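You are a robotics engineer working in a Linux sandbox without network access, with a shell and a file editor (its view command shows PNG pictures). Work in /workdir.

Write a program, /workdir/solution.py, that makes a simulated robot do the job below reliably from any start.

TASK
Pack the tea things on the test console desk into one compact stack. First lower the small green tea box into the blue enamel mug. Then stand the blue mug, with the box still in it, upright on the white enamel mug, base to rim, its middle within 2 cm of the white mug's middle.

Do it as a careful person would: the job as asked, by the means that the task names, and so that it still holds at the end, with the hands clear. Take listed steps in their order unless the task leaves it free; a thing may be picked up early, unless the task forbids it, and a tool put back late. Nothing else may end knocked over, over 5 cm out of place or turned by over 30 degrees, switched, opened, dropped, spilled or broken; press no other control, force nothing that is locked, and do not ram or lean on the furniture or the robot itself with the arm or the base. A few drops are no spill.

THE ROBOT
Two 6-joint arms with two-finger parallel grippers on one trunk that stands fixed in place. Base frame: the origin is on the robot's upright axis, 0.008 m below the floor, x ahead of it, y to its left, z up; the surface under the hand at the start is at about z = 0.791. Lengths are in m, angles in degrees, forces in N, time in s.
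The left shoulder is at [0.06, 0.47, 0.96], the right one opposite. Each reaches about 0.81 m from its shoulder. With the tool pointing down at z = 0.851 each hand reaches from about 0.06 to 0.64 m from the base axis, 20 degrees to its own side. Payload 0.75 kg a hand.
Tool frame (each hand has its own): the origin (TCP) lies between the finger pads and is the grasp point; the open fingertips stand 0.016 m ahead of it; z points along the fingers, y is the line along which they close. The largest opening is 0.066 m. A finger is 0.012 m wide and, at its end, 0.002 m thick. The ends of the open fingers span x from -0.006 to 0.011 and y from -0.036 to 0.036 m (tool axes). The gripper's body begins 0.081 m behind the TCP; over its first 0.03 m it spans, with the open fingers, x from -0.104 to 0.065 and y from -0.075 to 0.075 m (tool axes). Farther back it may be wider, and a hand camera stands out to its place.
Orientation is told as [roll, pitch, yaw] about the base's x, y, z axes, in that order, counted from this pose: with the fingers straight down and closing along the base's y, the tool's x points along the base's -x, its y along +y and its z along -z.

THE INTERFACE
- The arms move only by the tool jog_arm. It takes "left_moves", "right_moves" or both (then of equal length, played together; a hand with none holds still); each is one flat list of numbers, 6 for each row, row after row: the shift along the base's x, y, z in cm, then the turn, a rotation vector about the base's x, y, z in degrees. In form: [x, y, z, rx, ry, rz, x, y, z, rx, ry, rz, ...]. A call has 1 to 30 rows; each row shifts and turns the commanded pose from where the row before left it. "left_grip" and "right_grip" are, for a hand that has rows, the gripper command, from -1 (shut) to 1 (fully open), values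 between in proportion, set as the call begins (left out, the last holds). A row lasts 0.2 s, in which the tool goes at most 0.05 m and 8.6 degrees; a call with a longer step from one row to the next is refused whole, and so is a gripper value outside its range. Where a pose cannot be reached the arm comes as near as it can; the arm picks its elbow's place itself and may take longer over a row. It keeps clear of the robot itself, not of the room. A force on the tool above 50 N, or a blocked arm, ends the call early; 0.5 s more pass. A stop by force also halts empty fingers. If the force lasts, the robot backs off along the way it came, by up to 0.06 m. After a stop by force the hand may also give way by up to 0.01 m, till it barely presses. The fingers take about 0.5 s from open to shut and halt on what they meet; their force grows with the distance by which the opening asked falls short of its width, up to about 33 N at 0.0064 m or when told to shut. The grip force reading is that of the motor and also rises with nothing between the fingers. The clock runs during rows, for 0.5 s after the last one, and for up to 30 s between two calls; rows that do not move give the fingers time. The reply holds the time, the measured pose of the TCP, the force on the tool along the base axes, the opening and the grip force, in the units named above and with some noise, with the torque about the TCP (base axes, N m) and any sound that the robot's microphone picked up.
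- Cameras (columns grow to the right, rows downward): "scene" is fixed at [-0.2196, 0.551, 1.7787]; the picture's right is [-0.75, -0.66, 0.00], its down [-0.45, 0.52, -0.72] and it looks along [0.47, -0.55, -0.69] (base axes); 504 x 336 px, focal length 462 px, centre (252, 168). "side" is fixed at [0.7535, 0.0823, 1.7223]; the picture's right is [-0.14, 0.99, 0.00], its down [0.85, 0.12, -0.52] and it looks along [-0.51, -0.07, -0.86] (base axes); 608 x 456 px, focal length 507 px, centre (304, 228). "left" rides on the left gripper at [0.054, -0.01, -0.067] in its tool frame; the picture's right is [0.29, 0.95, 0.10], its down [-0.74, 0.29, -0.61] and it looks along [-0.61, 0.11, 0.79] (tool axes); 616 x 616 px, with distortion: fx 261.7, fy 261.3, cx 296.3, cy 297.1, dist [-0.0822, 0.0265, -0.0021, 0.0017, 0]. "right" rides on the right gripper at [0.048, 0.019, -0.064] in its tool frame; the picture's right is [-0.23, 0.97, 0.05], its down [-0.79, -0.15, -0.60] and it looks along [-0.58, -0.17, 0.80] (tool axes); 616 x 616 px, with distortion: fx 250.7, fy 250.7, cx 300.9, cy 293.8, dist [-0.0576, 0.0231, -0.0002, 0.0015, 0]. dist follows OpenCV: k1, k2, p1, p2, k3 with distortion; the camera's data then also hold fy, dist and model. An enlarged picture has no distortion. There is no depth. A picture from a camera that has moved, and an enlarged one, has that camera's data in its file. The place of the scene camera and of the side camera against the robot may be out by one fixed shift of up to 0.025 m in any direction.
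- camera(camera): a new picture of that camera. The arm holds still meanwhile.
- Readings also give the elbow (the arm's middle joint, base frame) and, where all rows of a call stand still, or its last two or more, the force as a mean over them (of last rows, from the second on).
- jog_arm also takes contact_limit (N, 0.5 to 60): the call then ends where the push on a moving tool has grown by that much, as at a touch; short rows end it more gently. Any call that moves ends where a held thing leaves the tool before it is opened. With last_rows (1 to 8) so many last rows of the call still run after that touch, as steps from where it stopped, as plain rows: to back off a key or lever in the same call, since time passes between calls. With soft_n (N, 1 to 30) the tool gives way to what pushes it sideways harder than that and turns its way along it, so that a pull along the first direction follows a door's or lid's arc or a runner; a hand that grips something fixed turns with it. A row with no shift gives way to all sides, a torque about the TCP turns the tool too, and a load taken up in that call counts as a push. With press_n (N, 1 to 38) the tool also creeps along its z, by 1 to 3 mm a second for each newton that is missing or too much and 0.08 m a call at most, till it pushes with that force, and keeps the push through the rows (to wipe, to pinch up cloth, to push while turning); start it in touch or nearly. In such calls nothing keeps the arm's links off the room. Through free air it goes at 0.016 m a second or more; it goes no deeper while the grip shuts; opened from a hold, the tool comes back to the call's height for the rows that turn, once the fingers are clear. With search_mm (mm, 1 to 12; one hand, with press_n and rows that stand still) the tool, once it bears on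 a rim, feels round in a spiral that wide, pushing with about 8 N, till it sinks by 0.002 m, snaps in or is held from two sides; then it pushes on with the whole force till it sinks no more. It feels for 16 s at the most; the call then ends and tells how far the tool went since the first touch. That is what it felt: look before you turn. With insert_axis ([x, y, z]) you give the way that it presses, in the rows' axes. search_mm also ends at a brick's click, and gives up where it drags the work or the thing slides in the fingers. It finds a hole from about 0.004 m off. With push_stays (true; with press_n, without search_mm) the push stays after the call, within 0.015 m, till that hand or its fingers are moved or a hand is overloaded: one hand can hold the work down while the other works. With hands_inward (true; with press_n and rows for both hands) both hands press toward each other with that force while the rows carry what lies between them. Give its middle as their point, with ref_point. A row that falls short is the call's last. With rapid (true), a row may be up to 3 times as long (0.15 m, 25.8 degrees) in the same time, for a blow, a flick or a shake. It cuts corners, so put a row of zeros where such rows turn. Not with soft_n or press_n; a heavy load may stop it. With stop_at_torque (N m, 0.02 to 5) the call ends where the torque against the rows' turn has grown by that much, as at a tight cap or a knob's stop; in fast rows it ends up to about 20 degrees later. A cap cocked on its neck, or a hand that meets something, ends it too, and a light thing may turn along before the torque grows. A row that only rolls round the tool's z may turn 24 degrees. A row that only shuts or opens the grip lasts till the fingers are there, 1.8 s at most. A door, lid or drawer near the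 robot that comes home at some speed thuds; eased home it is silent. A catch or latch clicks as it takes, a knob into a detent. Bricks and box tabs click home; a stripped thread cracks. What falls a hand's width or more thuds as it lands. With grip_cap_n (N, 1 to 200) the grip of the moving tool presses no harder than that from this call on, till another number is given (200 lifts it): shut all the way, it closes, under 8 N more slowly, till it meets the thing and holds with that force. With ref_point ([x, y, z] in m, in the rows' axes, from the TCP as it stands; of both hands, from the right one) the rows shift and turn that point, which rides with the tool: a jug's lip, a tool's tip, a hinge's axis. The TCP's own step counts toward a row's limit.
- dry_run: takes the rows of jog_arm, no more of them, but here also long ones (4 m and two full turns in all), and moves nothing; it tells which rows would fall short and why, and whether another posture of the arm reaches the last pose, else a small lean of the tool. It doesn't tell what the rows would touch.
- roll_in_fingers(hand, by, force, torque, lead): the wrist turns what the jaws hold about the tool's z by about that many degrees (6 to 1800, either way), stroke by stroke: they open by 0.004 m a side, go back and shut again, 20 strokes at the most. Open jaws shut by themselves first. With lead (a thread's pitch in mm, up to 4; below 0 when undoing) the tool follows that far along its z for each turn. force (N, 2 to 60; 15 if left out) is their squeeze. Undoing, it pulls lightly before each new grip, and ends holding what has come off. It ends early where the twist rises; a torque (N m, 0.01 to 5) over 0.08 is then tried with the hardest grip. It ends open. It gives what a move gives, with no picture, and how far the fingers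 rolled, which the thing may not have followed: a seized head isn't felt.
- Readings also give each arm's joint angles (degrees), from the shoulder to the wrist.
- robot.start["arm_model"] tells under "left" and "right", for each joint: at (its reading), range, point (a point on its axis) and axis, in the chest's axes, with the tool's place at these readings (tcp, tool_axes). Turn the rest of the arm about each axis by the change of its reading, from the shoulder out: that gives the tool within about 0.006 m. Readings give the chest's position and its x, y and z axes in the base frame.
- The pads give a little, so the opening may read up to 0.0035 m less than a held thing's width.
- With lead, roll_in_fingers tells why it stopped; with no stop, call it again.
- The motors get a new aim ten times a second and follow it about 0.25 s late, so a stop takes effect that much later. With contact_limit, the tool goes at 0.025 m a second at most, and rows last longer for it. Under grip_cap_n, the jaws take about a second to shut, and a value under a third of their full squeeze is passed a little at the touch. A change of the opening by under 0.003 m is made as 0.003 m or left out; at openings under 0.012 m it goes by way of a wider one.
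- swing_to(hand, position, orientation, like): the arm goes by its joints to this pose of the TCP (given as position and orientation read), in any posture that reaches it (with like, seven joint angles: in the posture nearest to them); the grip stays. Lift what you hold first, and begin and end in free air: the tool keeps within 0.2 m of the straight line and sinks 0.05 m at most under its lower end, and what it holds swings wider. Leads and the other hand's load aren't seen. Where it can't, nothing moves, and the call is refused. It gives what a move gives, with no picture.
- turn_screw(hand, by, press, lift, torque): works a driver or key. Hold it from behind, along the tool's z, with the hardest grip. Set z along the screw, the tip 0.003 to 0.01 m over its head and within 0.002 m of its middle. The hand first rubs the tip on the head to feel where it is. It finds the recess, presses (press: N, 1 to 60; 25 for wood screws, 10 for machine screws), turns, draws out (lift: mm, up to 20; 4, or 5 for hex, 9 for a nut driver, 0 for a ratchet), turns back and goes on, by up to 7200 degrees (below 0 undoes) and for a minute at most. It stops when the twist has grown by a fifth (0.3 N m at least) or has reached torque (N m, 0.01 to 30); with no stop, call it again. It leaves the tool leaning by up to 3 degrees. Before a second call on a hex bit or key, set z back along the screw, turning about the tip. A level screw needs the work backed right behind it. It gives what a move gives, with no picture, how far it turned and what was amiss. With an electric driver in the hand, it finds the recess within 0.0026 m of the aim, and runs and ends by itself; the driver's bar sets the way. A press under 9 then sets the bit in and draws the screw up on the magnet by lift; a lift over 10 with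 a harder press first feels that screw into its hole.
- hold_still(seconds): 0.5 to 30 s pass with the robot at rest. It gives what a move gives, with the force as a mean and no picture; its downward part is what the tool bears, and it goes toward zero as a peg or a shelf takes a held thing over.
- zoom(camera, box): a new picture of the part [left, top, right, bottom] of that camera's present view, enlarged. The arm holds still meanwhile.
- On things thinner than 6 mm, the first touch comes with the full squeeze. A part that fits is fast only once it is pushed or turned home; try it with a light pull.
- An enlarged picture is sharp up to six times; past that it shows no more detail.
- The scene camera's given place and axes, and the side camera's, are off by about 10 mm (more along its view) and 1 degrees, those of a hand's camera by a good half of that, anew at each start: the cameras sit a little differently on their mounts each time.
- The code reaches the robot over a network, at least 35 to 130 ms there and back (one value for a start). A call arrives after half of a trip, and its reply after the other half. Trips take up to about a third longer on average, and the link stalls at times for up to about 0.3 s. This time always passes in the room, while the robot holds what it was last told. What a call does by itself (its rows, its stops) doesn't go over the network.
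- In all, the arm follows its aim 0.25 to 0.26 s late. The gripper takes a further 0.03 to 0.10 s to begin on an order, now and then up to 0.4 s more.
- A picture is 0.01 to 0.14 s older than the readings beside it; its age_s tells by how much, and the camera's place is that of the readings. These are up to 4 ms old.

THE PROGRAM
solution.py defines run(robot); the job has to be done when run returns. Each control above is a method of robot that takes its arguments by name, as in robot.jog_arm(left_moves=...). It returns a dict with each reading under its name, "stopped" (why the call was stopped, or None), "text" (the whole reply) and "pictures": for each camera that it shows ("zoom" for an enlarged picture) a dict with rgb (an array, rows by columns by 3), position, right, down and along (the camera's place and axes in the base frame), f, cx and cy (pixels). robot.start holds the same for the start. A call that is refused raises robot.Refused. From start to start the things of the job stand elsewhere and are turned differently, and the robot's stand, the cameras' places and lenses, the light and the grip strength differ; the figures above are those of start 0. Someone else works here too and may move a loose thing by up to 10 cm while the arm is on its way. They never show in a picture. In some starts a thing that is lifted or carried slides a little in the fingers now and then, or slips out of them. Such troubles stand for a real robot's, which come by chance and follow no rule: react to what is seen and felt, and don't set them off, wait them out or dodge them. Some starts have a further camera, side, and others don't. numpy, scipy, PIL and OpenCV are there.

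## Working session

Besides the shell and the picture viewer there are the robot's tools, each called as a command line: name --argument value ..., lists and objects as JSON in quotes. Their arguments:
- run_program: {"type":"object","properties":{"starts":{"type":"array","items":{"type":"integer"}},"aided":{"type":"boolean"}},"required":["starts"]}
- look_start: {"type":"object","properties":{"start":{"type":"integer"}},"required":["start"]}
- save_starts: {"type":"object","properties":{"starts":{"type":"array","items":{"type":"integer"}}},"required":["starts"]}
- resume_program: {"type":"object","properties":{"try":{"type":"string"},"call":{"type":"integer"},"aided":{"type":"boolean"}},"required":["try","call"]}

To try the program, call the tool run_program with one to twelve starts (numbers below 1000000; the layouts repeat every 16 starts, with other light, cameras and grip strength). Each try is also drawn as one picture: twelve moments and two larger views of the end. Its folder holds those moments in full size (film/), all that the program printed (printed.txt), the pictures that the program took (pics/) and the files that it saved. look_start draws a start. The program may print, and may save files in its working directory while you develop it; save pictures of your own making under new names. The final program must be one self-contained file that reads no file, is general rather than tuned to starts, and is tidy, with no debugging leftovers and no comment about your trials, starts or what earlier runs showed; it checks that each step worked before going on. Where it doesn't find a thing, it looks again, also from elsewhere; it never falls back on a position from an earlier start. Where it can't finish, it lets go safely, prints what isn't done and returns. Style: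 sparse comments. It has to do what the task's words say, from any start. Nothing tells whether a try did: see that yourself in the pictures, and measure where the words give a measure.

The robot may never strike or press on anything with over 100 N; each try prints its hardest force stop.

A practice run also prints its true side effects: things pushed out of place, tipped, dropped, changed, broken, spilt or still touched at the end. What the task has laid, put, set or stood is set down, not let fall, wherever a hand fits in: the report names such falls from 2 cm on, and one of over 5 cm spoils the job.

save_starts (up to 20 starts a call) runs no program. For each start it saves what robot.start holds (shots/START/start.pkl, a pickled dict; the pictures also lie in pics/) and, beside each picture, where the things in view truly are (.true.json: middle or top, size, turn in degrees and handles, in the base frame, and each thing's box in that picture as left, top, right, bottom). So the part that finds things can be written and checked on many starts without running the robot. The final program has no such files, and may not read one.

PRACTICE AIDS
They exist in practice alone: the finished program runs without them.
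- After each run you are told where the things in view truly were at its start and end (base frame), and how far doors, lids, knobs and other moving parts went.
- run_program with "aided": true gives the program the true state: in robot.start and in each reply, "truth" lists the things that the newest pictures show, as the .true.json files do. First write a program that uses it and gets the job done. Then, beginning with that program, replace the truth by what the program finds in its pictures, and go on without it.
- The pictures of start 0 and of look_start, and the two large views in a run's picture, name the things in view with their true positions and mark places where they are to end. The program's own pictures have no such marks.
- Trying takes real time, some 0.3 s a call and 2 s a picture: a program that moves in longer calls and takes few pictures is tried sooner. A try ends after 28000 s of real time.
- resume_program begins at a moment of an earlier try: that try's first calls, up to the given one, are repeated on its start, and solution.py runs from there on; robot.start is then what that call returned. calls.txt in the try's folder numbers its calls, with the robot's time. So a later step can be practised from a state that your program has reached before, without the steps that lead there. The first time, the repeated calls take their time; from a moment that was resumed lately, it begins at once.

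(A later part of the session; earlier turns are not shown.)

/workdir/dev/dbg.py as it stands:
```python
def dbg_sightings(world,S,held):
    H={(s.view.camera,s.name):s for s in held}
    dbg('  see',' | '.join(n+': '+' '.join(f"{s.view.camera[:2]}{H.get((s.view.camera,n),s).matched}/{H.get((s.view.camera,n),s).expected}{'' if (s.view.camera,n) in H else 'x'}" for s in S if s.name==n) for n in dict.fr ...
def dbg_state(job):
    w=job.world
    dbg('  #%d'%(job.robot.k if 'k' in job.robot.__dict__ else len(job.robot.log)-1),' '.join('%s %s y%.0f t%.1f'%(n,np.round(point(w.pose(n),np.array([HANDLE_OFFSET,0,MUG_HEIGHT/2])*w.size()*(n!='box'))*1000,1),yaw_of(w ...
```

```bash
cd /workdir && wc -l src/*.py && cat src/e_plan.py
```

```text
  223 src/a_geometry.py
  258 src/b_vision.py
  400 src/c_world.py
  140 src/d_motion.py
  282 src/e_plan.py
  298 src/f_task.py
 1601 total
# ---------------------------------------------------------------- planning

CLUTTER_HEIGHT = 0.03
PAD = np.array([0.002, 0.0, 0.009])
BOX_DEPTHS, RIM_DEPTH = (0.0173, 0.024), 0.018
ROOM = {"box": 0.022, "blue": 0.013}
RELEASE = {"box": 0.007, "blue": 0.012}
RISE = {"box": MUG_HEIGHT + 0.032, "blue": 0.052}
HOVER = 0.05

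PALM_POINTS = np.concatenate([solid.points(step) for solid, step in zip(PALM, (0.045, 0.05, 0.07))])
FOREARM_POINTS = LINK.points(0.1)
MUG_POINTS = np.r_[ring(WALL_OUTER, 0, 10), ring(RIM_RADIUS, MUG_HEIGHT, 10), HANDLE[2::2]]
BOX_FLIPS = [frame()] + [frame(R=about(axis, np.pi)) for axis in range(3)]

# tool: the tool in the thing's axes before it shuts; held: the thing in the tool's axes after it.
Grasp = namedtuple("Grasp", "tool held width cost")
Plan = namedtuple("Plan", "cost hand grasp goal")


def finger_points(opening, count=5):
    finger = np.r_[np.linspace(FINGER_TIP, FINGER_KNEE, count).reshape(-1, 3), FINGER_ROOT] + (0, opening / 2, 0)
    return np.r_[finger, finger * (1, -1, 1)]


def open_for(name, grasp):
    return min(grasp.width + ROOM[name], FULL_OPENING)


def arm_points(world, hand, tools, extra=np.zeros((0, 3))):
    """Points on the hand's body and the forearm, and extra ones that ride with the tool."""
    arm = world.arms[hand]
    local = np.r_[PALM_POINTS, apply(world.mount(hand), HAND_CAMERA.hull.points), extra]
    return np.concatenate([apply(tools, local), apply(arm.links(arm.solve(tools)[0])[1], FOREARM_POINTS)], -2)


def thing_points(world, name):
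    return (corners(-BOX_HALF, BOX_HALF) if name == "box" else MUG_POINTS) * world.size(name)


def box_distance(world, points):
    pose = world.pose("box")
    return (np.abs((points - pose[:3, 3]) @ pose[:3, :3]) - BOX_HALF * world.size("box")).max(-1)


def clearance(world, points, things, floor=CLUTTER_HEIGHT):
    """Least distance of each set of points from the furniture, the flask and the named things."""
    size = world.size()

    def upright(foot, radius, height):
        return np.maximum(norm(points[..., :2] - foot[:2]) - radius * size, points[..., 2] - foot[2] - height * size)

    gaps = [points[..., 2] - world.desk() - floor, (world.panel[:3, 3] - points) @ world.panel[:3, 0], STAND.distance(points)]
    gaps += [upright(foot, FLASK_RADIUS, FLASK_HEIGHT) for foot in world.flasks]
    for name in things:
        pose = world.pose(name)
        if name == "box":
            gaps.append(box_distance(world, points))
        else:
            gaps += [upright(pose[:3, 3], RIM_RADIUS, MUG_HEIGHT), upright(point(pose, (0.064 * size, 0, 0)), 0.017, 0.078)]
    return np.min(gaps, axis=(0, -1))


def barrier(value, easy, hard):
    """A cost that begins where a value falls under `easy` and forbids going under `hard`."""
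    return np.where(value < hard, np.inf, np.maximum((easy - value) / (easy - hard), 0) ** 2)


def backed_off(tool, rise):
    way = UP - tool[..., :3, 2]
    return shifted(tool, rise * way / way[..., 2:].clip(1))


def posture_cost(world, hand, tools, things):
    # Near full stretch the joints' friction reads as a force large enough to stop the arm.
    arm = world.arms[hand]
    q, spare = arm.solve(tools)
    slack = np.minimum(q - arm.limits[:, 0], arm.limits[:, 1] - q).min(-1)
    cost = 14 * barrier(spare, 0.07, 0.01) + 3 * barrier(slack, 25 * DEG, 8 * DEG) + 2 * barrier(q[..., 4], 35 * DEG, 12 * DEG)
    cost += 4 * barrier(-tools[..., 2, 2], 1.05, 0.5)
    able = np.isfinite(cost)
    points = arm_points(world, hand, tools[able])
    cost[able] += 14 * barrier(clearance(world, points, things, 0.015), 0.03, 0.002)
    cost[able] += 3 * barrier(points[..., 2].min(-1) - world.desk(), 0.12, 0.015)
    return cost


def pick_costs(world, hand, name, grasps, starts, things):
    """Cost of each grasp (rows) of a thing at each pose (columns), with the arm clear of the given things."""
    tools = starts @ np.array([[grasp.tool] for grasp in grasps])
    cost = np.maximum(*(posture_cost(world, hand, backed_off(tools, rise), things) for rise in (0, HOVER)))
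    able = np.nonzero(np.isfinite(cost))
    fingers = apply(tools[able], np.array([finger_points(open_for(name, grasp)) for grasp in grasps])[able[0]])
    cost[able] += 6 * barrier(clearance(world, fingers, world.apart_from(name), -0.01), 0.015, -0.002)
    return cost + [[grasp.cost] for grasp in grasps]


def place_costs(world, hand, name, helds, goals):
    """Cost of each way of holding a thing (rows) at each goal (columns)."""
    tools = goals @ inverse(np.array(helds))[:, None]
    return np.maximum(*(posture_cost(world, hand, shifted(tools, rise * UP), world.apart_from(name)) for rise in (0, RISE[name])))


def onward_costs(world, name, grasps, starts, goals, goal_costs):
    """Cost of taking a thing with each grasp (rows) from each pose (columns) to its best goal."""
    helds = [grasp.held for grasp in grasps]
    return np.minimum(*(pick_costs(world, hand, name, grasps, starts, world.apart_from(name))
                        + (place_costs(world, hand, name, helds, goals) + goal_costs).min(1, keepdims=True) for hand in HANDS))


def plan_transfer(world, name, grasps, goals, goal_costs):
    plans = []
    for grasp in (grasp for grasp in grasps if (world.pose(name) @ grasp.tool)[2, 2] < -0.4):
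        variants = askew_grasps(world, grasp) if name == "box" else [grasp]
        for hand in HANDS:
            pick = pick_costs(world, hand, name, variants, world.pose(name), world.things)
            place = place_costs(world, hand, name, [grasp.held], goals)[0] + goal_costs
            plans.append(Plan(pick.min() + place.min(), hand, variants[pick.argmin()], goals[place.argmin()]))
    return min(plans, key=lambda plan: plan.cost)


def pinch(contact, closing, pitch):
    """The tool pose with the pads at a point, closing along a line and leaning about it."""
    across = unit(np.cross(closing, -UP))
    R = np.stack([across, closing, np.cross(across, closing)], 1) @ about(1, pitch)
    return frame(contact - R @ PAD, R)


def release_height(world, held, width):
    """How far over the mug's floor the box is when the fingers, deeper in it, could not open."""
    size = world.size()
    fingers = apply(inverse(held), finger_points(width + RELEASE["box"], 60)) / size + (MUG_FLOOR + BOX_HALF[2]) * UP
    return size * (MUG_HEIGHT - fingers[norm(fingers[:, :2]) > WALL_INNER - 0.0028, 2].min(initial=1))


def box_grasps(world):
    """Grasps near either end of the box, and across its middle to turn it where it lies."""
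    half, grasps = BOX_HALF * world.size("box"), []
    for axis, degrees in itertools.product((0, 1), [*range(-56, 57, 7), -90, 90]):
        at_end, width = abs(degrees) < 90, 2 * half[axis]
        depth = BOX_DEPTHS[axis] * np.cos(degrees * DEG)
        tool = pinch(at_end * (half[2] - depth) * UP, np.eye(3)[axis], degrees * DEG)
        cost = 3 * (axis == 0) + 4 * barrier(-release_height(world, inverse(tool), width) * at_end, 0, -0.016)
        grasps += [Grasp(flip @ tool, inverse(tool), width, cost) for flip in BOX_FLIPS]
    return grasps


def askew_grasps(world, grasp):
    """Variants of a grasp for tight places; the box turns square to the fingers as they shut."""
    pose, fingers = world.pose("box"), finger_points(open_for("box", grasp), 12)
    roll, twist = np.array(list(itertools.product((0, -6, 6, -13, 13), (0, -10, 10, -20, 20)))).T
    twists = Rotation.from_rotvec(np.outer(twist, (pose @ grasp.tool)[2, :3]), degrees=True).as_matrix()
    tools = grasp.tool @ frame(PAD, about(0, roll * DEG) @ twists) @ frame(-PAD)
    for _ in range(3):
        gaps = box_distance(world, apply(pose @ tools, fingers)).reshape(len(tools), 2, -1).min(-1)
        tools = tools @ frame(np.diff(gaps) * (0, 0.5, 0))
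    costs = grasp.cost + 0.04 * roll ** 2 + 0.015 * twist ** 2 + 6 * barrier(gaps.mean(1), 0.009, 0.002)
    return [grasp._replace(tool=tool, cost=cost) for tool, cost in zip(tools, costs)]


def rim_pinch(size, sign, pitch):
    """The tool, in a mug's axes, shut as far as the curved wall lets it; and its opening then."""
    tool = pinch((MUG_HEIGHT * size - RIM_DEPTH * np.cos(pitch) ** 2) * UP, np.array([sign, 0.0, 0.0]), pitch)
    edges = np.linspace(FINGER_TIP[:2], FINGER_KNEE[:2], 20)
    face = apply(tool, np.linspace(edges[:, 0], edges[:, 1], 5).reshape(-1, 3))
    face = face[face[:, 2] < MUG_HEIGHT * size]
    shifts = np.linspace(-0.02, 0.02, 41)
    along, toe = face[:, 1] + shifts[:, None], np.abs(face[:, 0])
    inner = (np.sqrt(np.maximum((WALL_INNER * size) ** 2 - along ** 2, 0)) + toe).min(1)
    outer = (np.sqrt(np.maximum((WALL_OUTER * size) ** 2 - along ** 2, 0)) - toe).max(1)
    k = (outer - inner).argmin()
    return shifted(tool, ((inner[k] + outer[k]) / 2, shifts[k], 0)), outer[k] - inner[k]


def rim_grasps(world, angles):
    """Grasps of the blue mug's wall, at these angles from its handle."""
    pinches = [rim_pinch(world.size(), sign, pitch) for sign in (1, -1) for pitch in np.arange(-45, 46, 9) * DEG]
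    grasps = []
    for angle, (tool, width) in itertools.product(angles, pinches):
        tool = frame(R=about(2, angle)) @ tool
        to_handle = norm(apply(tool, finger_points(width + ROOM["blue"], 8))[:, None] - HANDLE * world.size()).min()
        grasps.append(Grasp(tool, inverse(tool), width, 3 * barrier(to_handle, 0.035, 0.014) + 300 * width))
    return grasps


def rim_grasps_beside_box(world):
    blue, grasps = world.pose("blue"), []
    for grasp in rim_grasps(world, yaw_of(inverse(blue) @ world.pose("box")) + np.array([78, 90, 102, -78, -90, -102]) * DEG):
        room = box_distance(world, apply(blue @ grasp.tool, finger_points(grasp.width + ROOM["blue"], 12))).min()
        grasps.append(grasp._replace(cost=grasp.cost + 8 * barrier(room, 0.004, -0.02)))
    return grasps


def stack_goals(world):
    """Poses of the blue mug on the white one; with the handles in line, so are the mugs' middles."""
    turns = np.arange(-48, 49, 12) * DEG
    return world.pose("white") @ frame(STACK_STEP * world.size() * UP, about(2, turns)), 4 * turns ** 2


def box_goals(world):
    """Poses of the box in the blue mug, rated by how well the mug can be taken beside it afterwards."""
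    blue, angles = world.pose("blue"), np.arange(24) * 15 * DEG
    later = onward_costs(world, "blue", rim_grasps(world, angles + np.pi / 2), blue[None], *stack_goals(world))
    centre = (MUG_FLOOR * world.size() + BOX_HALF[2] * world.size("box")) * UP
    return blue @ frame(centre, about(2, angles)), np.tile(later.reshape(2, 12, -1).min((0, 2)).clip(None, 14), 2)


def desk_spots(world):
    """Spots between the things that were found, and so surely on the desk."""
    axes = about(2, yaw_of(world.panel))[:2, :2]
    known = np.array([world.pose(name)[:3, 3] for name in world.things] + world.flasks + [world.panel[:3, 3]])[:, :2] @ axes
    ticks = [np.arange(low + 0.02, high, 0.05) for low, high in zip(known.min(0), known.max(0))]
    return [axes @ spot for spot in itertools.product(*ticks)]


def desk_goals(world, views, name, origin, grasps, goals, goal_costs):
    """Poses on the bare desk, rated by the way from a thing's origin and the way on to its goals."""
    points, turns, poses, costs = thing_points(world, name), np.arange(-150, 181, 30) * DEG, [], []
    faces = [levelled(origin[:3, :3])] + ([np.eye(3)] if origin[2, 2] < 0.7 else [])
    for spot, face in itertools.product([origin[:2, 3]] + desk_spots(world), faces):
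        turned = frame((*spot, world.desk() - (points @ face[2]).min()), about(2, turns) @ face)
        room = clearance(world, apply(turned, points), world.apart_from(name), -1)
        poses.append(turned)
        costs.append(5 * barrier(room, 0.04, 0.008) + 20 * norm(spot - origin[:2, 3]) + 0.7 * np.abs(turns))
    clutter = cluttered(world, views, apply(np.array(poses), np.r_[0.5 * points, points, 1.25 * points])).mean(-1)
    costs = costs + 12 * barrier(-clutter, 0, -0.1)
    for k in np.flatnonzero(np.isfinite(costs).any(1)):
        costs[k] += onward_costs(world, name, grasps, poses[k], goals, goal_costs).min(0)
    return np.concatenate(poses), costs.ravel()


def plan_route(world, hand, goal):
    """Tool poses along the clearest of some arched ways to a goal; a load stays level on it."""
    arm, start, load = world.arms[hand], world.tool(hand), world.borne_by(hand)
    first, last = arm.solve(np.array([start, goal]))[0]
    count = int(np.clip(12 + 40 * norm(goal[:3, 3] - start[:3, 3]) + 4 * np.abs(last - first).max(), 12, 27))
    share = np.linspace(0, 1, count)[:, None]
    progress = share * share * (3 - 2 * share)
    R = arm.forward(first + progress * (last - first))[:, :3, :3]
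    if load:
        ups = unit(start[2, :3] + progress * (goal[2, :3] - start[2, :3]))
        R = np.array([turn(np.cross(each @ up, UP)) @ each for each, up in zip(R, ups)])
    straight = start[:3, 3] + progress * (goal[:3, 3] - start[:3, 3])
    sideways = unit(np.cross(UP, goal[:3, 3] - start[:3, 3]))
    riding = [apply(inverse(start) @ world.pose(name), thing_points(world, name)) for name in load]
    riding = np.concatenate(riding + [finger_points(world.opening(hand))])

    def cost(route):
        q, spare = arm.solve(route)
        if np.abs(np.diff(q, axis=0)).max() > 45 * DEG or spare.min() < min(0.02, spare[0], spare[-1]) - 0.003:
            return np.inf
        points = arm_points(world, hand, route, riding)
        clear = clearance(world, points, world.apart_from(hand))
        if (q < arm.limits[:, 0]).any() or (q > arm.limits[:, 1]).any() or clear.min() < min(0.004, clear[0], clear[-1]) - 0.004:
            return np.inf
        # Someone may have moved a mug, so the way is best kept above the mugs' height.
        steps, low = np.diff(route[:, :3, 3], axis=0), (world.desk() + MUG_HEIGHT + 0.02 - points[1:, :, 2].min(1)).clip(0)
        return (norm(steps).sum() + 200 * low @ norm(steps[:, :2]) - 100 * min(clear.min(), 0.015)
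                + 2500 * np.mean((0.045 - clear).clip(0) ** 2 + (0.045 - spare).clip(0) ** 2))

    arch = np.sin(np.pi * share) * min(1, norm(gap(goal, start) * (10, 10, 10, 1, 1, 1)))
    routes = [frame(straight + arch * (up * UP + side * sideways - back * world.panel[:3, 0]), R)
              for up in (0, 0.03, 0.06, 0.1, 0.15, 0.22) for side in (0, -0.04, 0.04, -0.1, 0.1) for back in (0, 0.04, 0.1)]
    best = min(routes, key=cost)
    if not np.isfinite(cost(best)):
        raise Setback("no clear way was found")
    dbg("route", hand, clearance(world, arm_points(world, hand, best, riding), world.apart_from(hand))[::2].round(3) * 1000)  #D
    return best


def room_at(world, hand, posts, route):
    """How clear an idle arm is in each posture of the furniture and of the other arm on its route."""
    def cloud(hand, tools):
        return arm_points(world, hand, tools, np.r_[finger_points(FULL_OPENING), ring(0.08, 0.03, 8)])

    tools = world.arms[hand].forward(posts)
    room = cKDTree(cloud(OTHER[hand], route).reshape(-1, 3)).query(cloud(hand, tools), distance_upper_bound=0.1)[0].min(-1)
    if world.panel is None:
        return room
    return np.minimum(room, clearance(world, arm_points(world, hand, tools, finger_points(FULL_OPENING)), world.things))
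```

```bash
cd /workdir && cat src/f_task.py
```

```text
# ---------------------------------------------------------------- the job

LABELS = {"blue": "blue mug", "white": "white mug", "box": "tea box"}
STEPS = {"box": ("blue", box_grasps, box_goals), "blue": ("white", rim_grasps_beside_box, stack_goals)}
SQUEEZE = {"box": 9, "blue": 200}
PAUSES = {"blue": (RISE["box"], MUG_HEIGHT + 0.004, MUG_HEIGHT - 0.03), "white": (RISE["blue"], 0.027, 0.012), "desk": (0.045, 0.015)}
SHUT = 0.0012
RELAY_COST = 8


def box_in_mug(world):
    if not {"box", "blue"} <= set(world.things):
        return False
    centre = (inverse(world.pose("blue")) @ world.pose("box"))[:3, 3]
    return norm(centre[:2]) < 0.02 and 0 < centre[2] < (MUG_FLOOR + BOX_HALF[2]) * world.size() + 0.012


def stacked(world):
    if not {"blue", "white"} <= set(world.things):
        return False
    foot = world.pose("blue")[:3, 3] - world.pose("white")[:3, 3]
    return norm(foot[:2]) < 0.012 and abs(foot[2] - STACK_STEP * world.size()) < 0.008 and tilt_of(world.pose("blue")) < 7 * DEG


class Job(Body):
    def __init__(self, robot):
        super().__init__(robot)
        self.away = set(HANDS)
        self.way_out = None
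        self.least_opening = SHUT

    def missing(self):
        return [name for name in LABELS if name not in self.world.things]

    def search(self, views):
        """Look afresh for whatever is missing. At first the mugs stand on the desk, which gives its height."""
        world, at_first = self.world, self.world.panel is None
        if at_first and not world.things:
            world.observe([view for view in views if view.camera in HANDS], ["fingers"])
        for name in self.missing():
            if name == "box":
                find_box(world, views)
            else:
                find_mug(world, views, name, on_desk=at_first)
            if name in world.things:
                close = self.close_ups([name])
                if world.observe(close, [name]):
                    world.forget(name)
                elif name != "box":
                    find_handle(world, close, name)
                elif box_in_mug(world):
                    world.put("box", world.pose("box"), spread(0.002, 0.002, 2, 3), "blue")
        dbg_state(self)  #D

    def survey(self):
        """Search from one lookout after another until everything is found."""
        world, at_first, earlier = self.world, self.world.panel is None, []
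        for lookout in LOOKOUTS:
            if not self.missing() and (world.flasks or not at_first):
                return
            for hand in HANDS:
                earlier.append(self.whole[hand])
                post, other = mirrored(hand, lookout), world.tool(OTHER[hand])
                if hand not in self.away and room_at(world, hand, post[None], other[None])[0] > 0.04:
                    self.take_post(hand, post)
            views = self.pictures()
            self.search(views)
            if at_first and not self.missing():
                find_flasks(world, views + earlier)
                find_panel(world, views + earlier)
        if self.missing():
            raise Setback("the " + " and the ".join(map(LABELS.get, self.missing())) + " can't be seen")

    def survey_with_load(self, hand, aside):
        """The load may hide what is missing, so it is carried aside if one look is not enough."""
        if self.missing():
            self.search(self.pictures())
        if self.missing():
            self.travel(hand, aside)
            self.survey()

    def watch(self, names):
        """Check on things in enlarged pictures and tell whether all are there; what stood and has gone is forgotten."""
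        world = self.world
        names = [name for name in names if name in world.things]
        held, views = [name for name in names if world.things[name][0] in HANDS], self.close_ups(names)
        for name in names:
            world.loosen(name, spread(0.001, 0.001, 1.5, 1.5) if name in held else spread(0.0005, 0.0001, 0.1, 0.5))
        lost = world.observe(views, names)
        for name in lost:
            world.loosen(name, spread(0.007, 0.007, 9, 9) if name in held else spread(0.006, 0.002, 4, 6))
        lost = lost and world.observe(views, lost)
        for name in set(lost).difference(held):
            world.forget(name)
        lost and dbg("LOST", lost)  #D
        dbg_state(self)  #D
        return not lost

    def take_post(self, hand, post):
        if np.abs(post - self.joints(hand)).max() > 5 * DEG:
            self.sweep(hand, post)

    def stand_by(self, hand, route):
        """Bring the idle hand to where it is clear of the other's route and sees its lower end past its fingers."""
        world, view, posts = self.world, self.whole[hand], mirrored(hand, STANDBYS)
        work = np.r_[min(route[[0, -1], :3, 3], key=lambda end: end[2])[:2], world.desk() + MUG_HEIGHT]
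        pixels = view.pixels(point(inverse(world.arms[hand].forward(posts) @ world.mount(hand)), work))
        cost = norm(pixels / (2 * view.width, view.height) - (0.25, 0.22)).clip(0, 0.5)
        cost += 20 * (0.07 - room_at(world, hand, posts, route)).clip(0) + 0.1 * norm(posts - self.joints(hand))
        self.take_post(hand, posts[cost.argmin()])

    def travel(self, hand, goal):
        route = plan_route(self.world, hand, goal)
        self.stand_by(OTHER[hand], route)
        self.away.add(hand)
        self.follow(hand, self.joints_for(hand, route[1:]))

    def back_out(self, hand):
        if self.way_out is not None:
            self.settle(hand, self.way_out, 0.007)
            self.way_out = None

    def holds(self, hand):
        if not self.world.borne_by(hand):
            return False
        self.note(hand, self.robot.hold_still(seconds=1.5))
        return self.world.opening(hand) > self.least_opening

    def let_go(self, hand, by):
        """Open a little; fingers that are wedged in the mug take hold again and try higher up."""
        wanted = min(self.world.opening(hand) + by, FULL_OPENING)
        for _ in range(3):
            self.grip(hand, wanted)
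            if self.world.opening(hand) > wanted - 0.0022:
                return
            self.grip(hand, 0)
            self.line(hand, shifted(self.world.tool(hand), 0.005 * UP))
        raise Setback("the fingers do not open")

    def withdraw(self, hand):
        world, post = self.world, mirrored(hand, LOOKOUTS[0])
        if world.panel is not None:
            try:
                self.back_out(hand)
                self.travel(hand, world.arms[hand].forward(post))
            except Setback as trouble:
                print("Leaving upward instead:", trouble)
        if world.panel is None or np.abs(post - self.joints(hand)).max() > 15 * DEG:
            self.anchor(hand)
            self.sweep(hand, self.joints(hand) - (0, 10 * DEG, 0, 0, 0, 0), post)
        self.grip(hand, FULL_OPENING)
        self.away.discard(hand)
        self.way_out = None

    def free(self, hand):
        """Set down on the spot what is still held, and bring the hand back to its lookout."""
        world = self.world
        if self.holds(hand):
            height = min(apply(world.pose(name), thing_points(world, name))[:, 2].min() for name in world.borne_by(hand))
            self.way_out = shifted(world.tool(hand), max(world.desk() + HOVER - height, 0) * UP)
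            with contextlib.suppress(Setback):
                self.jog(hand, [shifted(self.command[hand], (world.desk() - height) * UP)], contact_limit=15)
        self.let_go(hand, RELEASE["blue"])
        world.forget(hand)
        self.withdraw(hand)

    def pick(self, hand, name, grasp):
        world = self.world

        def target(rise):
            return backed_off(world.pose(name) @ grasp.tool, rise)

        self.grip(hand, open_for(name, grasp))
        self.travel(hand, target(HOVER + 0.015))
        self.way_out = world.tool(hand)
        if not self.watch([other for other in world.things if 0.05 < norm(gap(world.pose(other), world.pose(name))[:2]) < 0.14]):
            raise Setback(f"something next to the {LABELS[name]} has moved")
        for rise in (0.032, 0.0, 0.0):
            self.watch(world.borne_by(name) if rise else [name])
            dbg("pick err", gap(world.tool(hand), target(0)) * MM)  #D
            self.settle(hand, target(rise))
        dbg("pick end", gap(world.tool(hand), target(0)) * MM)  #D
        if norm(gap(world.tool(hand), target(0))[:3]) > 0.008:
            raise Setback(f"the fingers did not get round the {LABELS[name]}")
        self.grip(hand, 0, grip_cap_n=SQUEEZE[name])
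        dbg("width", world.opening(hand), round(grasp.width, 4), world.reading[hand + "_grip_force"])  #D
        self.least_opening = max(SHUT, grasp.width - 0.007)
        if not self.least_opening < world.opening(hand) < grasp.width + 0.007:
            raise Setback(f"the grasp missed the {LABELS[name]}")
        world.put(name, world.tool(hand) @ grasp.held, spread(0.003, 0.003, 4, 4), hand)
        self.way_out = backed_off(world.tool(hand), 0.04)

    def sits_well(self, hand, name, grasp):
        """Whether a held thing shows, and the pads are still well below its upper edge."""
        if not self.watch([name]):
            return False
        pad = point(inverse(self.world.pose(name)) @ self.world.tool(hand), PAD)
        dbg("held", gap(inverse(self.world.tool(hand)) @ self.world.pose(name), grasp.held) * MM, (pad - point(inverse(grasp.held), PAD)) * 1000, self.world.opening(hand))  #D
        return pad[2] < point(inverse(grasp.held), PAD)[2] + 0.011

    def place(self, hand, name, support, goals, goal_costs):
        world = self.world

        def held():
            return inverse(world.tool(hand)) @ world.pose(name)

        def target(rise):
            return shifted(world.base(support) @ seat @ inverse(held()), rise * UP)

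        costs = place_costs(world, hand, name, [held()], goals)[0] + goal_costs
        if not np.isfinite(costs.min()):
            raise Setback(f"the {LABELS[name]} can't be set down with this hold")
        seat = inverse(world.base(support)) @ goals[costs.argmin()]
        self.travel(hand, target(PAUSES[support][0]))
        self.way_out = world.tool(hand)
        for rise in PAUSES[support][1:]:
            if not self.watch([name, support]) and support != "desk":
                raise Setback(f"the {LABELS[name]} or the {LABELS[support]} is not where it was expected")
            dbg("place err", gap(world.pose(name), world.base(support) @ seat) * MM, world.opening(hand))  #D
            self.settle(hand, target(rise))
        lowest = release_height(world, held(), world.opening(hand)) if support == "blue" else -1
        for push in (0.002, 0.004, 0.006, None):
            self.watch([name])
            error = gap(world.pose(name), world.base(support) @ seat)
            dbg("final err", error * MM, round(lowest, 4))  #D
            if error[2] < max(lowest, 0) + 0.004 and norm(error[:2]) < 0.008:
                break
            if push is None:
                raise Setback(f"the {LABELS[name]} does not go down into its place")
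            self.line(hand, target(max(lowest, -push)), 0.006)
        self.let_go(hand, RELEASE[name])
        world.put(name, world.base(support) @ seat, spread(0.003, 0.003, 3, 4), "blue" if support == "blue" else "desk")
        self.way_out = backed_off(world.tool(hand), HOVER)

    def choose(self, name, grasps, goals):
        """The plan for a thing, and the poses on the desk to stop at if it is more easily moved in two goes."""
        world = self.world
        plan = plan_transfer(world, name, grasps, *goals)
        if plan.cost > RELAY_COST + 4:
            stops = desk_goals(world, self.pictures(), name, world.pose(name), grasps, *goals)
            relay = plan_transfer(world, name, grasps, *stops)
            dbg("relay", plan.cost, relay.cost, gap(relay.goal, world.pose(name) @ relay.grasp.tool @ relay.grasp.held) * MM)  #D
            if relay.cost + RELAY_COST < plan.cost:
                return relay, stops
        if not np.isfinite(plan.cost):
            raise Setback(f"no safe way to move the {LABELS[name]} was found")
        return plan, None

    def move(self, name):
        world, (support, grasps_of, goals_of) = self.world, STEPS[name]
        grasps, goals = grasps_of(world), goals_of(world)
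        (_, hand, grasp, _), stops = self.choose(name, grasps, goals)
        dbg("plan", name, hand, bool(stops), round(np.arccos(-(world.pose(name) @ grasp.tool)[2, 2]) / DEG), round(grasp.cost, 1))  #D
        self.pick(hand, name, grasp)
        origin, aside = world.pose(name), shifted(self.way_out, HOVER * UP)
        for tries_left in reversed(range(7)):
            try:
                self.back_out(hand)
                if tries_left < 3 or not self.sits_well(hand, name, grasp):
                    print(f"Putting the {LABELS[name]} down for a new hold.")
                    self.place(hand, name, "desk", *desk_goals(world, self.pictures(), name, origin, grasps, *goals))
                elif stops:
                    self.place(hand, name, "desk", *stops)
                else:
                    self.survey_with_load(hand, aside)
                    self.place(hand, name, support, *goals_of(world))
                break
            except Setback as trouble:
                if not (tries_left and self.holds(hand)):
                    raise
                print("Trying again:", trouble)
                dbg("RETRY", trouble)  #D
        self.withdraw(hand)
        self.watch(["blue", "box"])

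    def work(self):
        stalls = 0
        for tries_left in reversed(range(16)):
            try:
                for hand in sorted(self.away):
                    self.free(hand)
                if tries_left < 2 or stalls > 2 or self.halts > 9:
                    return
                self.survey()
                if box_in_mug(self.world) and stacked(self.world):
                    return
                self.move("blue" if box_in_mug(self.world) else "box")
            except (Setback, self.robot.Refused) as trouble:
                print("Starting over:", trouble)
                dbg("SETBACK", trouble)  #D
                stalls += not self.away


def run(robot):
    job = Job(robot)
    job.work()
    for done, result in ((box_in_mug, "the tea box is in the blue mug"), (stacked, "the blue mug stands on the white mug")):
        print("Done:" if done(job.world) else "Not done:", result)
```

```bash
cd /workdir && cat src/d_motion.py; cat dev/layoutsim.py; cat build.sh
```

```text
# ---------------------------------------------------------------- moving and looking

FRICTION = np.array([0.15, 0.95, 0.55, 0.1, 0.25, 0.1]) * DEG
LOOKOUTS = np.array([[-45, -45, 130, 0, 65, 0], [-25, -35, 112, 0, 78, 25], [-65, -10, 88, 0, 88, -20],
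                     [15, -45, 130, 0, 80, 45]]) * DEG
STANDBYS = np.array(list(itertools.product((-72, -58, -45, -30, -10, 15), [-45], [130], [0], (40, 52, 65, 78), [0]))) * DEG


class Setback(Exception):
    """A step did not go as planned."""


def mirrored(hand, postures):
    return postures * np.where([1, 0, 0, 1, 0, 1], SIDE[hand], 1)


class Body:
    """The robot's arms and cameras, worked through the estimate of the scene."""

    def __init__(self, robot):
        self.robot, self.world = robot, World(robot.start)
        self.whole = {camera: View(camera, picture) for camera, picture in robot.start["pictures"].items()}
        self.command = {hand: read_pose(robot.start, hand) for hand in HANDS}
        self.lag = {hand: np.array([-FRICTION, FRICTION]) for hand in HANDS}
        self.halts = 0

    def joints(self, hand):
        return self.world.arms[hand].solve(read_pose(self.world.reading, hand))[0]

    def note(self, hand, reading):
        before = self.joints(hand)
        self.world.reading = reading
        travel = min(1.0, np.abs(self.joints(hand) - before).max() / (30 * DEG))
        self.world.loosen(hand + " joints", np.array([0.05, 0.05, 0.1, 0.3, 0.3, 0.2, 0, 0]) * DEG * np.sqrt(travel))
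        self.world.loosen(hand + " play", PLAY * np.sqrt(0.1 + travel))

    def jog(self, hand, poses, **options):
        rows = []
        for pose in poses:
            step = gap(pose, self.command[hand])
            parts = int(max(norm(step[:3]) / 0.045, norm(step[3:]) / (8 * DEG))) + 1
            rows += [np.r_[step[:3] * 100, step[3:] / DEG] / parts] * parts
            self.command[hand] = pose
        for first in range(0, len(rows), 30):
            reply = self.robot.jog_arm(**{hand + "_moves": np.ravel(rows[first:first + 30]).tolist()}, **options)
            self.note(hand, reply)
            if reply["stopped"] or "out of reach" in reply["text"]:
                self.command[hand] = read_pose(reply, hand)
                self.halts += 1
                raise Setback(reply["stopped"] or "the arm fell short")

    def follow(self, hand, path):
        """Go along joint readings, leading each joint by the lag that its friction causes."""
        lag, start = self.lag[hand], self.joints(hand)
        senses, trail = [], start
        for q in path:
            trail = np.clip(trail, q - 0.06 * DEG, q + 0.06 * DEG)
            senses.append((q - trail) / (0.06 * DEG))
        aims = np.array(path) + lag.mean(0) + np.array(senses) * (lag[1] - lag[0]) / 2
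        self.jog(hand, self.world.arms[hand].forward(np.r_[aims, aims[-1:], aims[-1:]]))
        end = self.joints(hand)
        for j in np.flatnonzero(np.abs(senses[-1]) > 0.99):
            side = int(senses[-1][j] > 0)
            short = np.clip(path[-1][j] - end[j], -0.7 * DEG, 0.7 * DEG)
            lag[side, j] += 0.8 * short
            lag[1 - side, j] += 0.3 * short
        lag[:] = lag.mean(0) + np.outer((-0.5, 0.5), np.clip(lag[1] - lag[0], 0.6 * FRICTION, 3.5 * FRICTION))

    def joints_for(self, hand, poses):
        """The joint readings at which the tool truly has these poses."""
        play = self.world.value(hand + " play")
        q, spare = self.world.arms[hand].solve(np.array([nudge(pose, -play) for pose in poses]))
        if spare.min() < 0.002:
            raise Setback("a place is out of reach")
        return np.array([each - self.world.joint_error(hand, each) for each in q])

    def line(self, hand, target, step=0.02):
        start = self.world.tool(hand)
        way = gap(target, start)
        count = int(max(norm(way[:3]), 0.2 * norm(way[3:])) / step) + 1
        self.follow(hand, self.joints_for(hand, [nudge(start, way * (k + 1) / count) for k in range(count)]))

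    def sweep(self, hand, *goals):
        path = [self.joints(hand)]
        for goal in goals:
            count = int(np.max(np.abs(goal - path[-1]) / (np.array([3.5, 4, 5, 7, 6, 8]) * DEG))) + 1
            path += list(np.linspace(path[-1], goal, count + 1)[1:])
        self.follow(hand, path[1:])

    def settle(self, hand, target, tolerance=0.0012):
        for _ in range(5):
            error = gap(target, self.world.tool(hand))
            if norm(error[:3]) + 0.05 * norm(error[3:]) < tolerance:
                break
            self.line(hand, target)

    def anchor(self, hand):
        """Give the arm an absolute command where it stands, so that its command is known."""
        pose = self.world.arms[hand].forward(self.joints(hand) + self.lag[hand].mean(0))
        angles = Rotation.from_matrix(pose[:3, :3] @ TOOL_DOWN).as_euler("xyz", degrees=True)
        try:
            self.note(hand, self.robot.swing_to(hand=hand, position=pose[:3, 3].tolist(), orientation=angles.tolist(),
                                                like=list(self.world.reading[hand + "_joint angles"])))
        except self.robot.Refused:
            return
        self.command[hand] = pose

    def grip(self, hand, opening, **options):
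        order = float(np.clip(2 * opening / FULL_OPENING - 1, -1, 1))
        self.jog(hand, [self.command[hand]] * 7, **{hand + "_grip": order}, **options)

    def picture(self, camera):
        self.whole[camera] = View(camera, self.robot.camera(camera=camera)["pictures"][camera])
        return self.whole[camera]

    def pictures(self):
        return [self.picture(camera) for camera in list(self.whole)]

    def close_up(self, camera, names):
        """An enlarged picture of the things, or None where this camera has them out of view."""
        world, whole = self.world, self.whole[camera]
        eye = world.tool(camera) @ world.mount(camera) if camera in HANDS else world.camera(whole)
        hulls = [apply(inverse(eye) @ world.pose(name), BOX_VERTICES * 1.3 if name == "box" else
                       np.r_[ring(0.06, 0, 12), ring(0.085, 0.075, 12), ring(0.06, 0.1, 12)]) for name in names]
        pixels = [p for p in map(whole.pixels, hulls) if whole.shows(p).mean() > 0.25]
        if not pixels:
            return None
        limit = np.array([whole.width, whole.height])
        pixels = np.concatenate(pixels).clip(0, limit)
        share = max((np.ptp(pixels, axis=0) / limit).max(), 1 / 6)
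        if share > 0.7:
            return self.picture(camera)
        corner = np.clip((pixels.min(0) + pixels.max(0) - share * limit) / 2, 0, (1 - share) * limit)
        box = [int(v) for v in np.r_[corner, corner + share * limit]]
        return View(camera, self.robot.zoom(camera=camera, box=box)["pictures"]["zoom"])

    def close_ups(self, names):
        return [view for view in (self.close_up(camera, names) for camera in self.whole) if view]


exec(open('/workdir/dev/common.py').read())
W=pickle.load(open('/workdir/dev/layouts.pkl','rb')); dbg=lambda *a:None
def tilt(T): return round(np.arccos(-T[2,2])/DEG)
def cluttered(world,views,points): return np.zeros(points.shape[:-1],bool)
def desk_spots(world,_d=desk_spots): return _d(world)[::5]
def layout(seed):
    rng=np.random.default_rng(seed); w=world_of(list(W.values())[rng.integers(len(W))]); s=w.size()
    R=about(2,yaw_of(w.panel)); d=w.panel[:3,3]@R[:,0]; t0=(w.flasks[0]@R)[1]-0.28 if abs(yaw_of(w.panel))>.3 else 0
    t0+=rng.uniform(-.04,.04)
    at=lambda n,t:R@[d+n,t0+t,w.desk()]
    while True:
        box=frame(at(rng.uniform(-.2,-.035),rng.uniform(-.03,.21))+BOX_HALF[2]*s*UP,about(2,rng.uniform(0,6.3)))
        flask=at(rng.uniform(-.19,-.065),rng.uniform(.19,.4)); blue=frame(at(rng.uniform(-.36,-.18)*s,rng.uniform(.02,.2)),R@about(2,rng.uniform(-1.1,0.2)))
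        white=frame(at(rng.uniform(-.37,-.22)*s,rng.uniform(-.32,-.07)),about(2,rng.uniform(0,6.3)))
        if norm((box[:3,3]-flask)[:2])>.108*s and norm((box-blue)[:2,3])>.13*s and norm(blue[:3,3]-flask)>.13 and norm((blue-white)[:2,3])>.15 and min(blue[0,3],white[0,3])>.235: break
    w.flasks=[flask]
    for n,p in(('box',box),('blue',blue),('white',white)): w.put(n,p,spread(.002,.002,2,2))
    return w,f"{seed} s{s:.2f} d{d:.2f} box {((box[:3,3]@R-[d,0,0])[:2]*1000).astype(int)} y{(yaw_of(box)-yaw_of(w.panel))/DEG%180:.0f} fl {((flask-box[:3,3])@R*1000).astype(int)[:2]}"
def one(seed):
    w,line=layout(seed); job=Job.__new__(Job); job.world=w; job.pictures=lambda:[]; worst=0
    for name in('box','blue'):
        support,go,ga=STEPS[name]
        for step in range(3):
            try:
                p,stops=job.choose(name,go(w),ga(w)); worst=max(worst,p.cost)
                T=w.pose(name)@p.grasp.tool; G=p.goal@inverse(p.grasp.held)
                line+=f" [{name} {p.cost:.1f}{p.hand[0]} t{tilt(T)} w{p.grasp.width*1000:.0f}{' relay' if stops else ''}]"
                try:
                    w.tool=lambda hand,read=None: w.arms[p.hand].forward(mirrored(p.hand,LOOKOUTS[0])); line+='a'; plan_route(w,p.hand,backed_off(T,.065))
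                    w.tool=lambda hand,read=None: backed_off(T,.04)
                    w.put(name,w.tool(0)@p.grasp.held,spread(.002,.002,2,2),p.hand); line+='c'
                    plan_route(w,p.hand,shifted(G,PAUSES['desk' if stops else support][0]*UP))
                finally: del w.tool; w.put(name,p.goal,spread(.002,.002,2,2),'blue' if name=='box' and not stops else 'desk')
            except Setback as e: return 999,line+' FAIL '+name+' '+str(e)[:12]
            if not stops: break
    return worst,line
if __name__=='__main__':
    from multiprocessing import Pool
    seeds=range(int(sys.argv[1]),int(sys.argv[2])) if len(sys.argv)==3 else map(int,sys.argv[1].split(','))
    with Pool(2) as p: res=p.map(one,seeds,1)
    c=np.array([r[0] for r in res]); print(np.histogram(c,[0,8,12,16,22,30,998,1000])[0])
    for k,l in sorted(res)[::-1]:
        if k>22 or len(sys.argv)==2: print(l)
cd /workdir
if [ "$1" = final ]; then cat src/*.py | grep -v '#D$' > solution.py; else cat src/*.py $1 dev/dbg.py dev/logger.py > solution.py; fi
python3 -m py_compile solution.py
```

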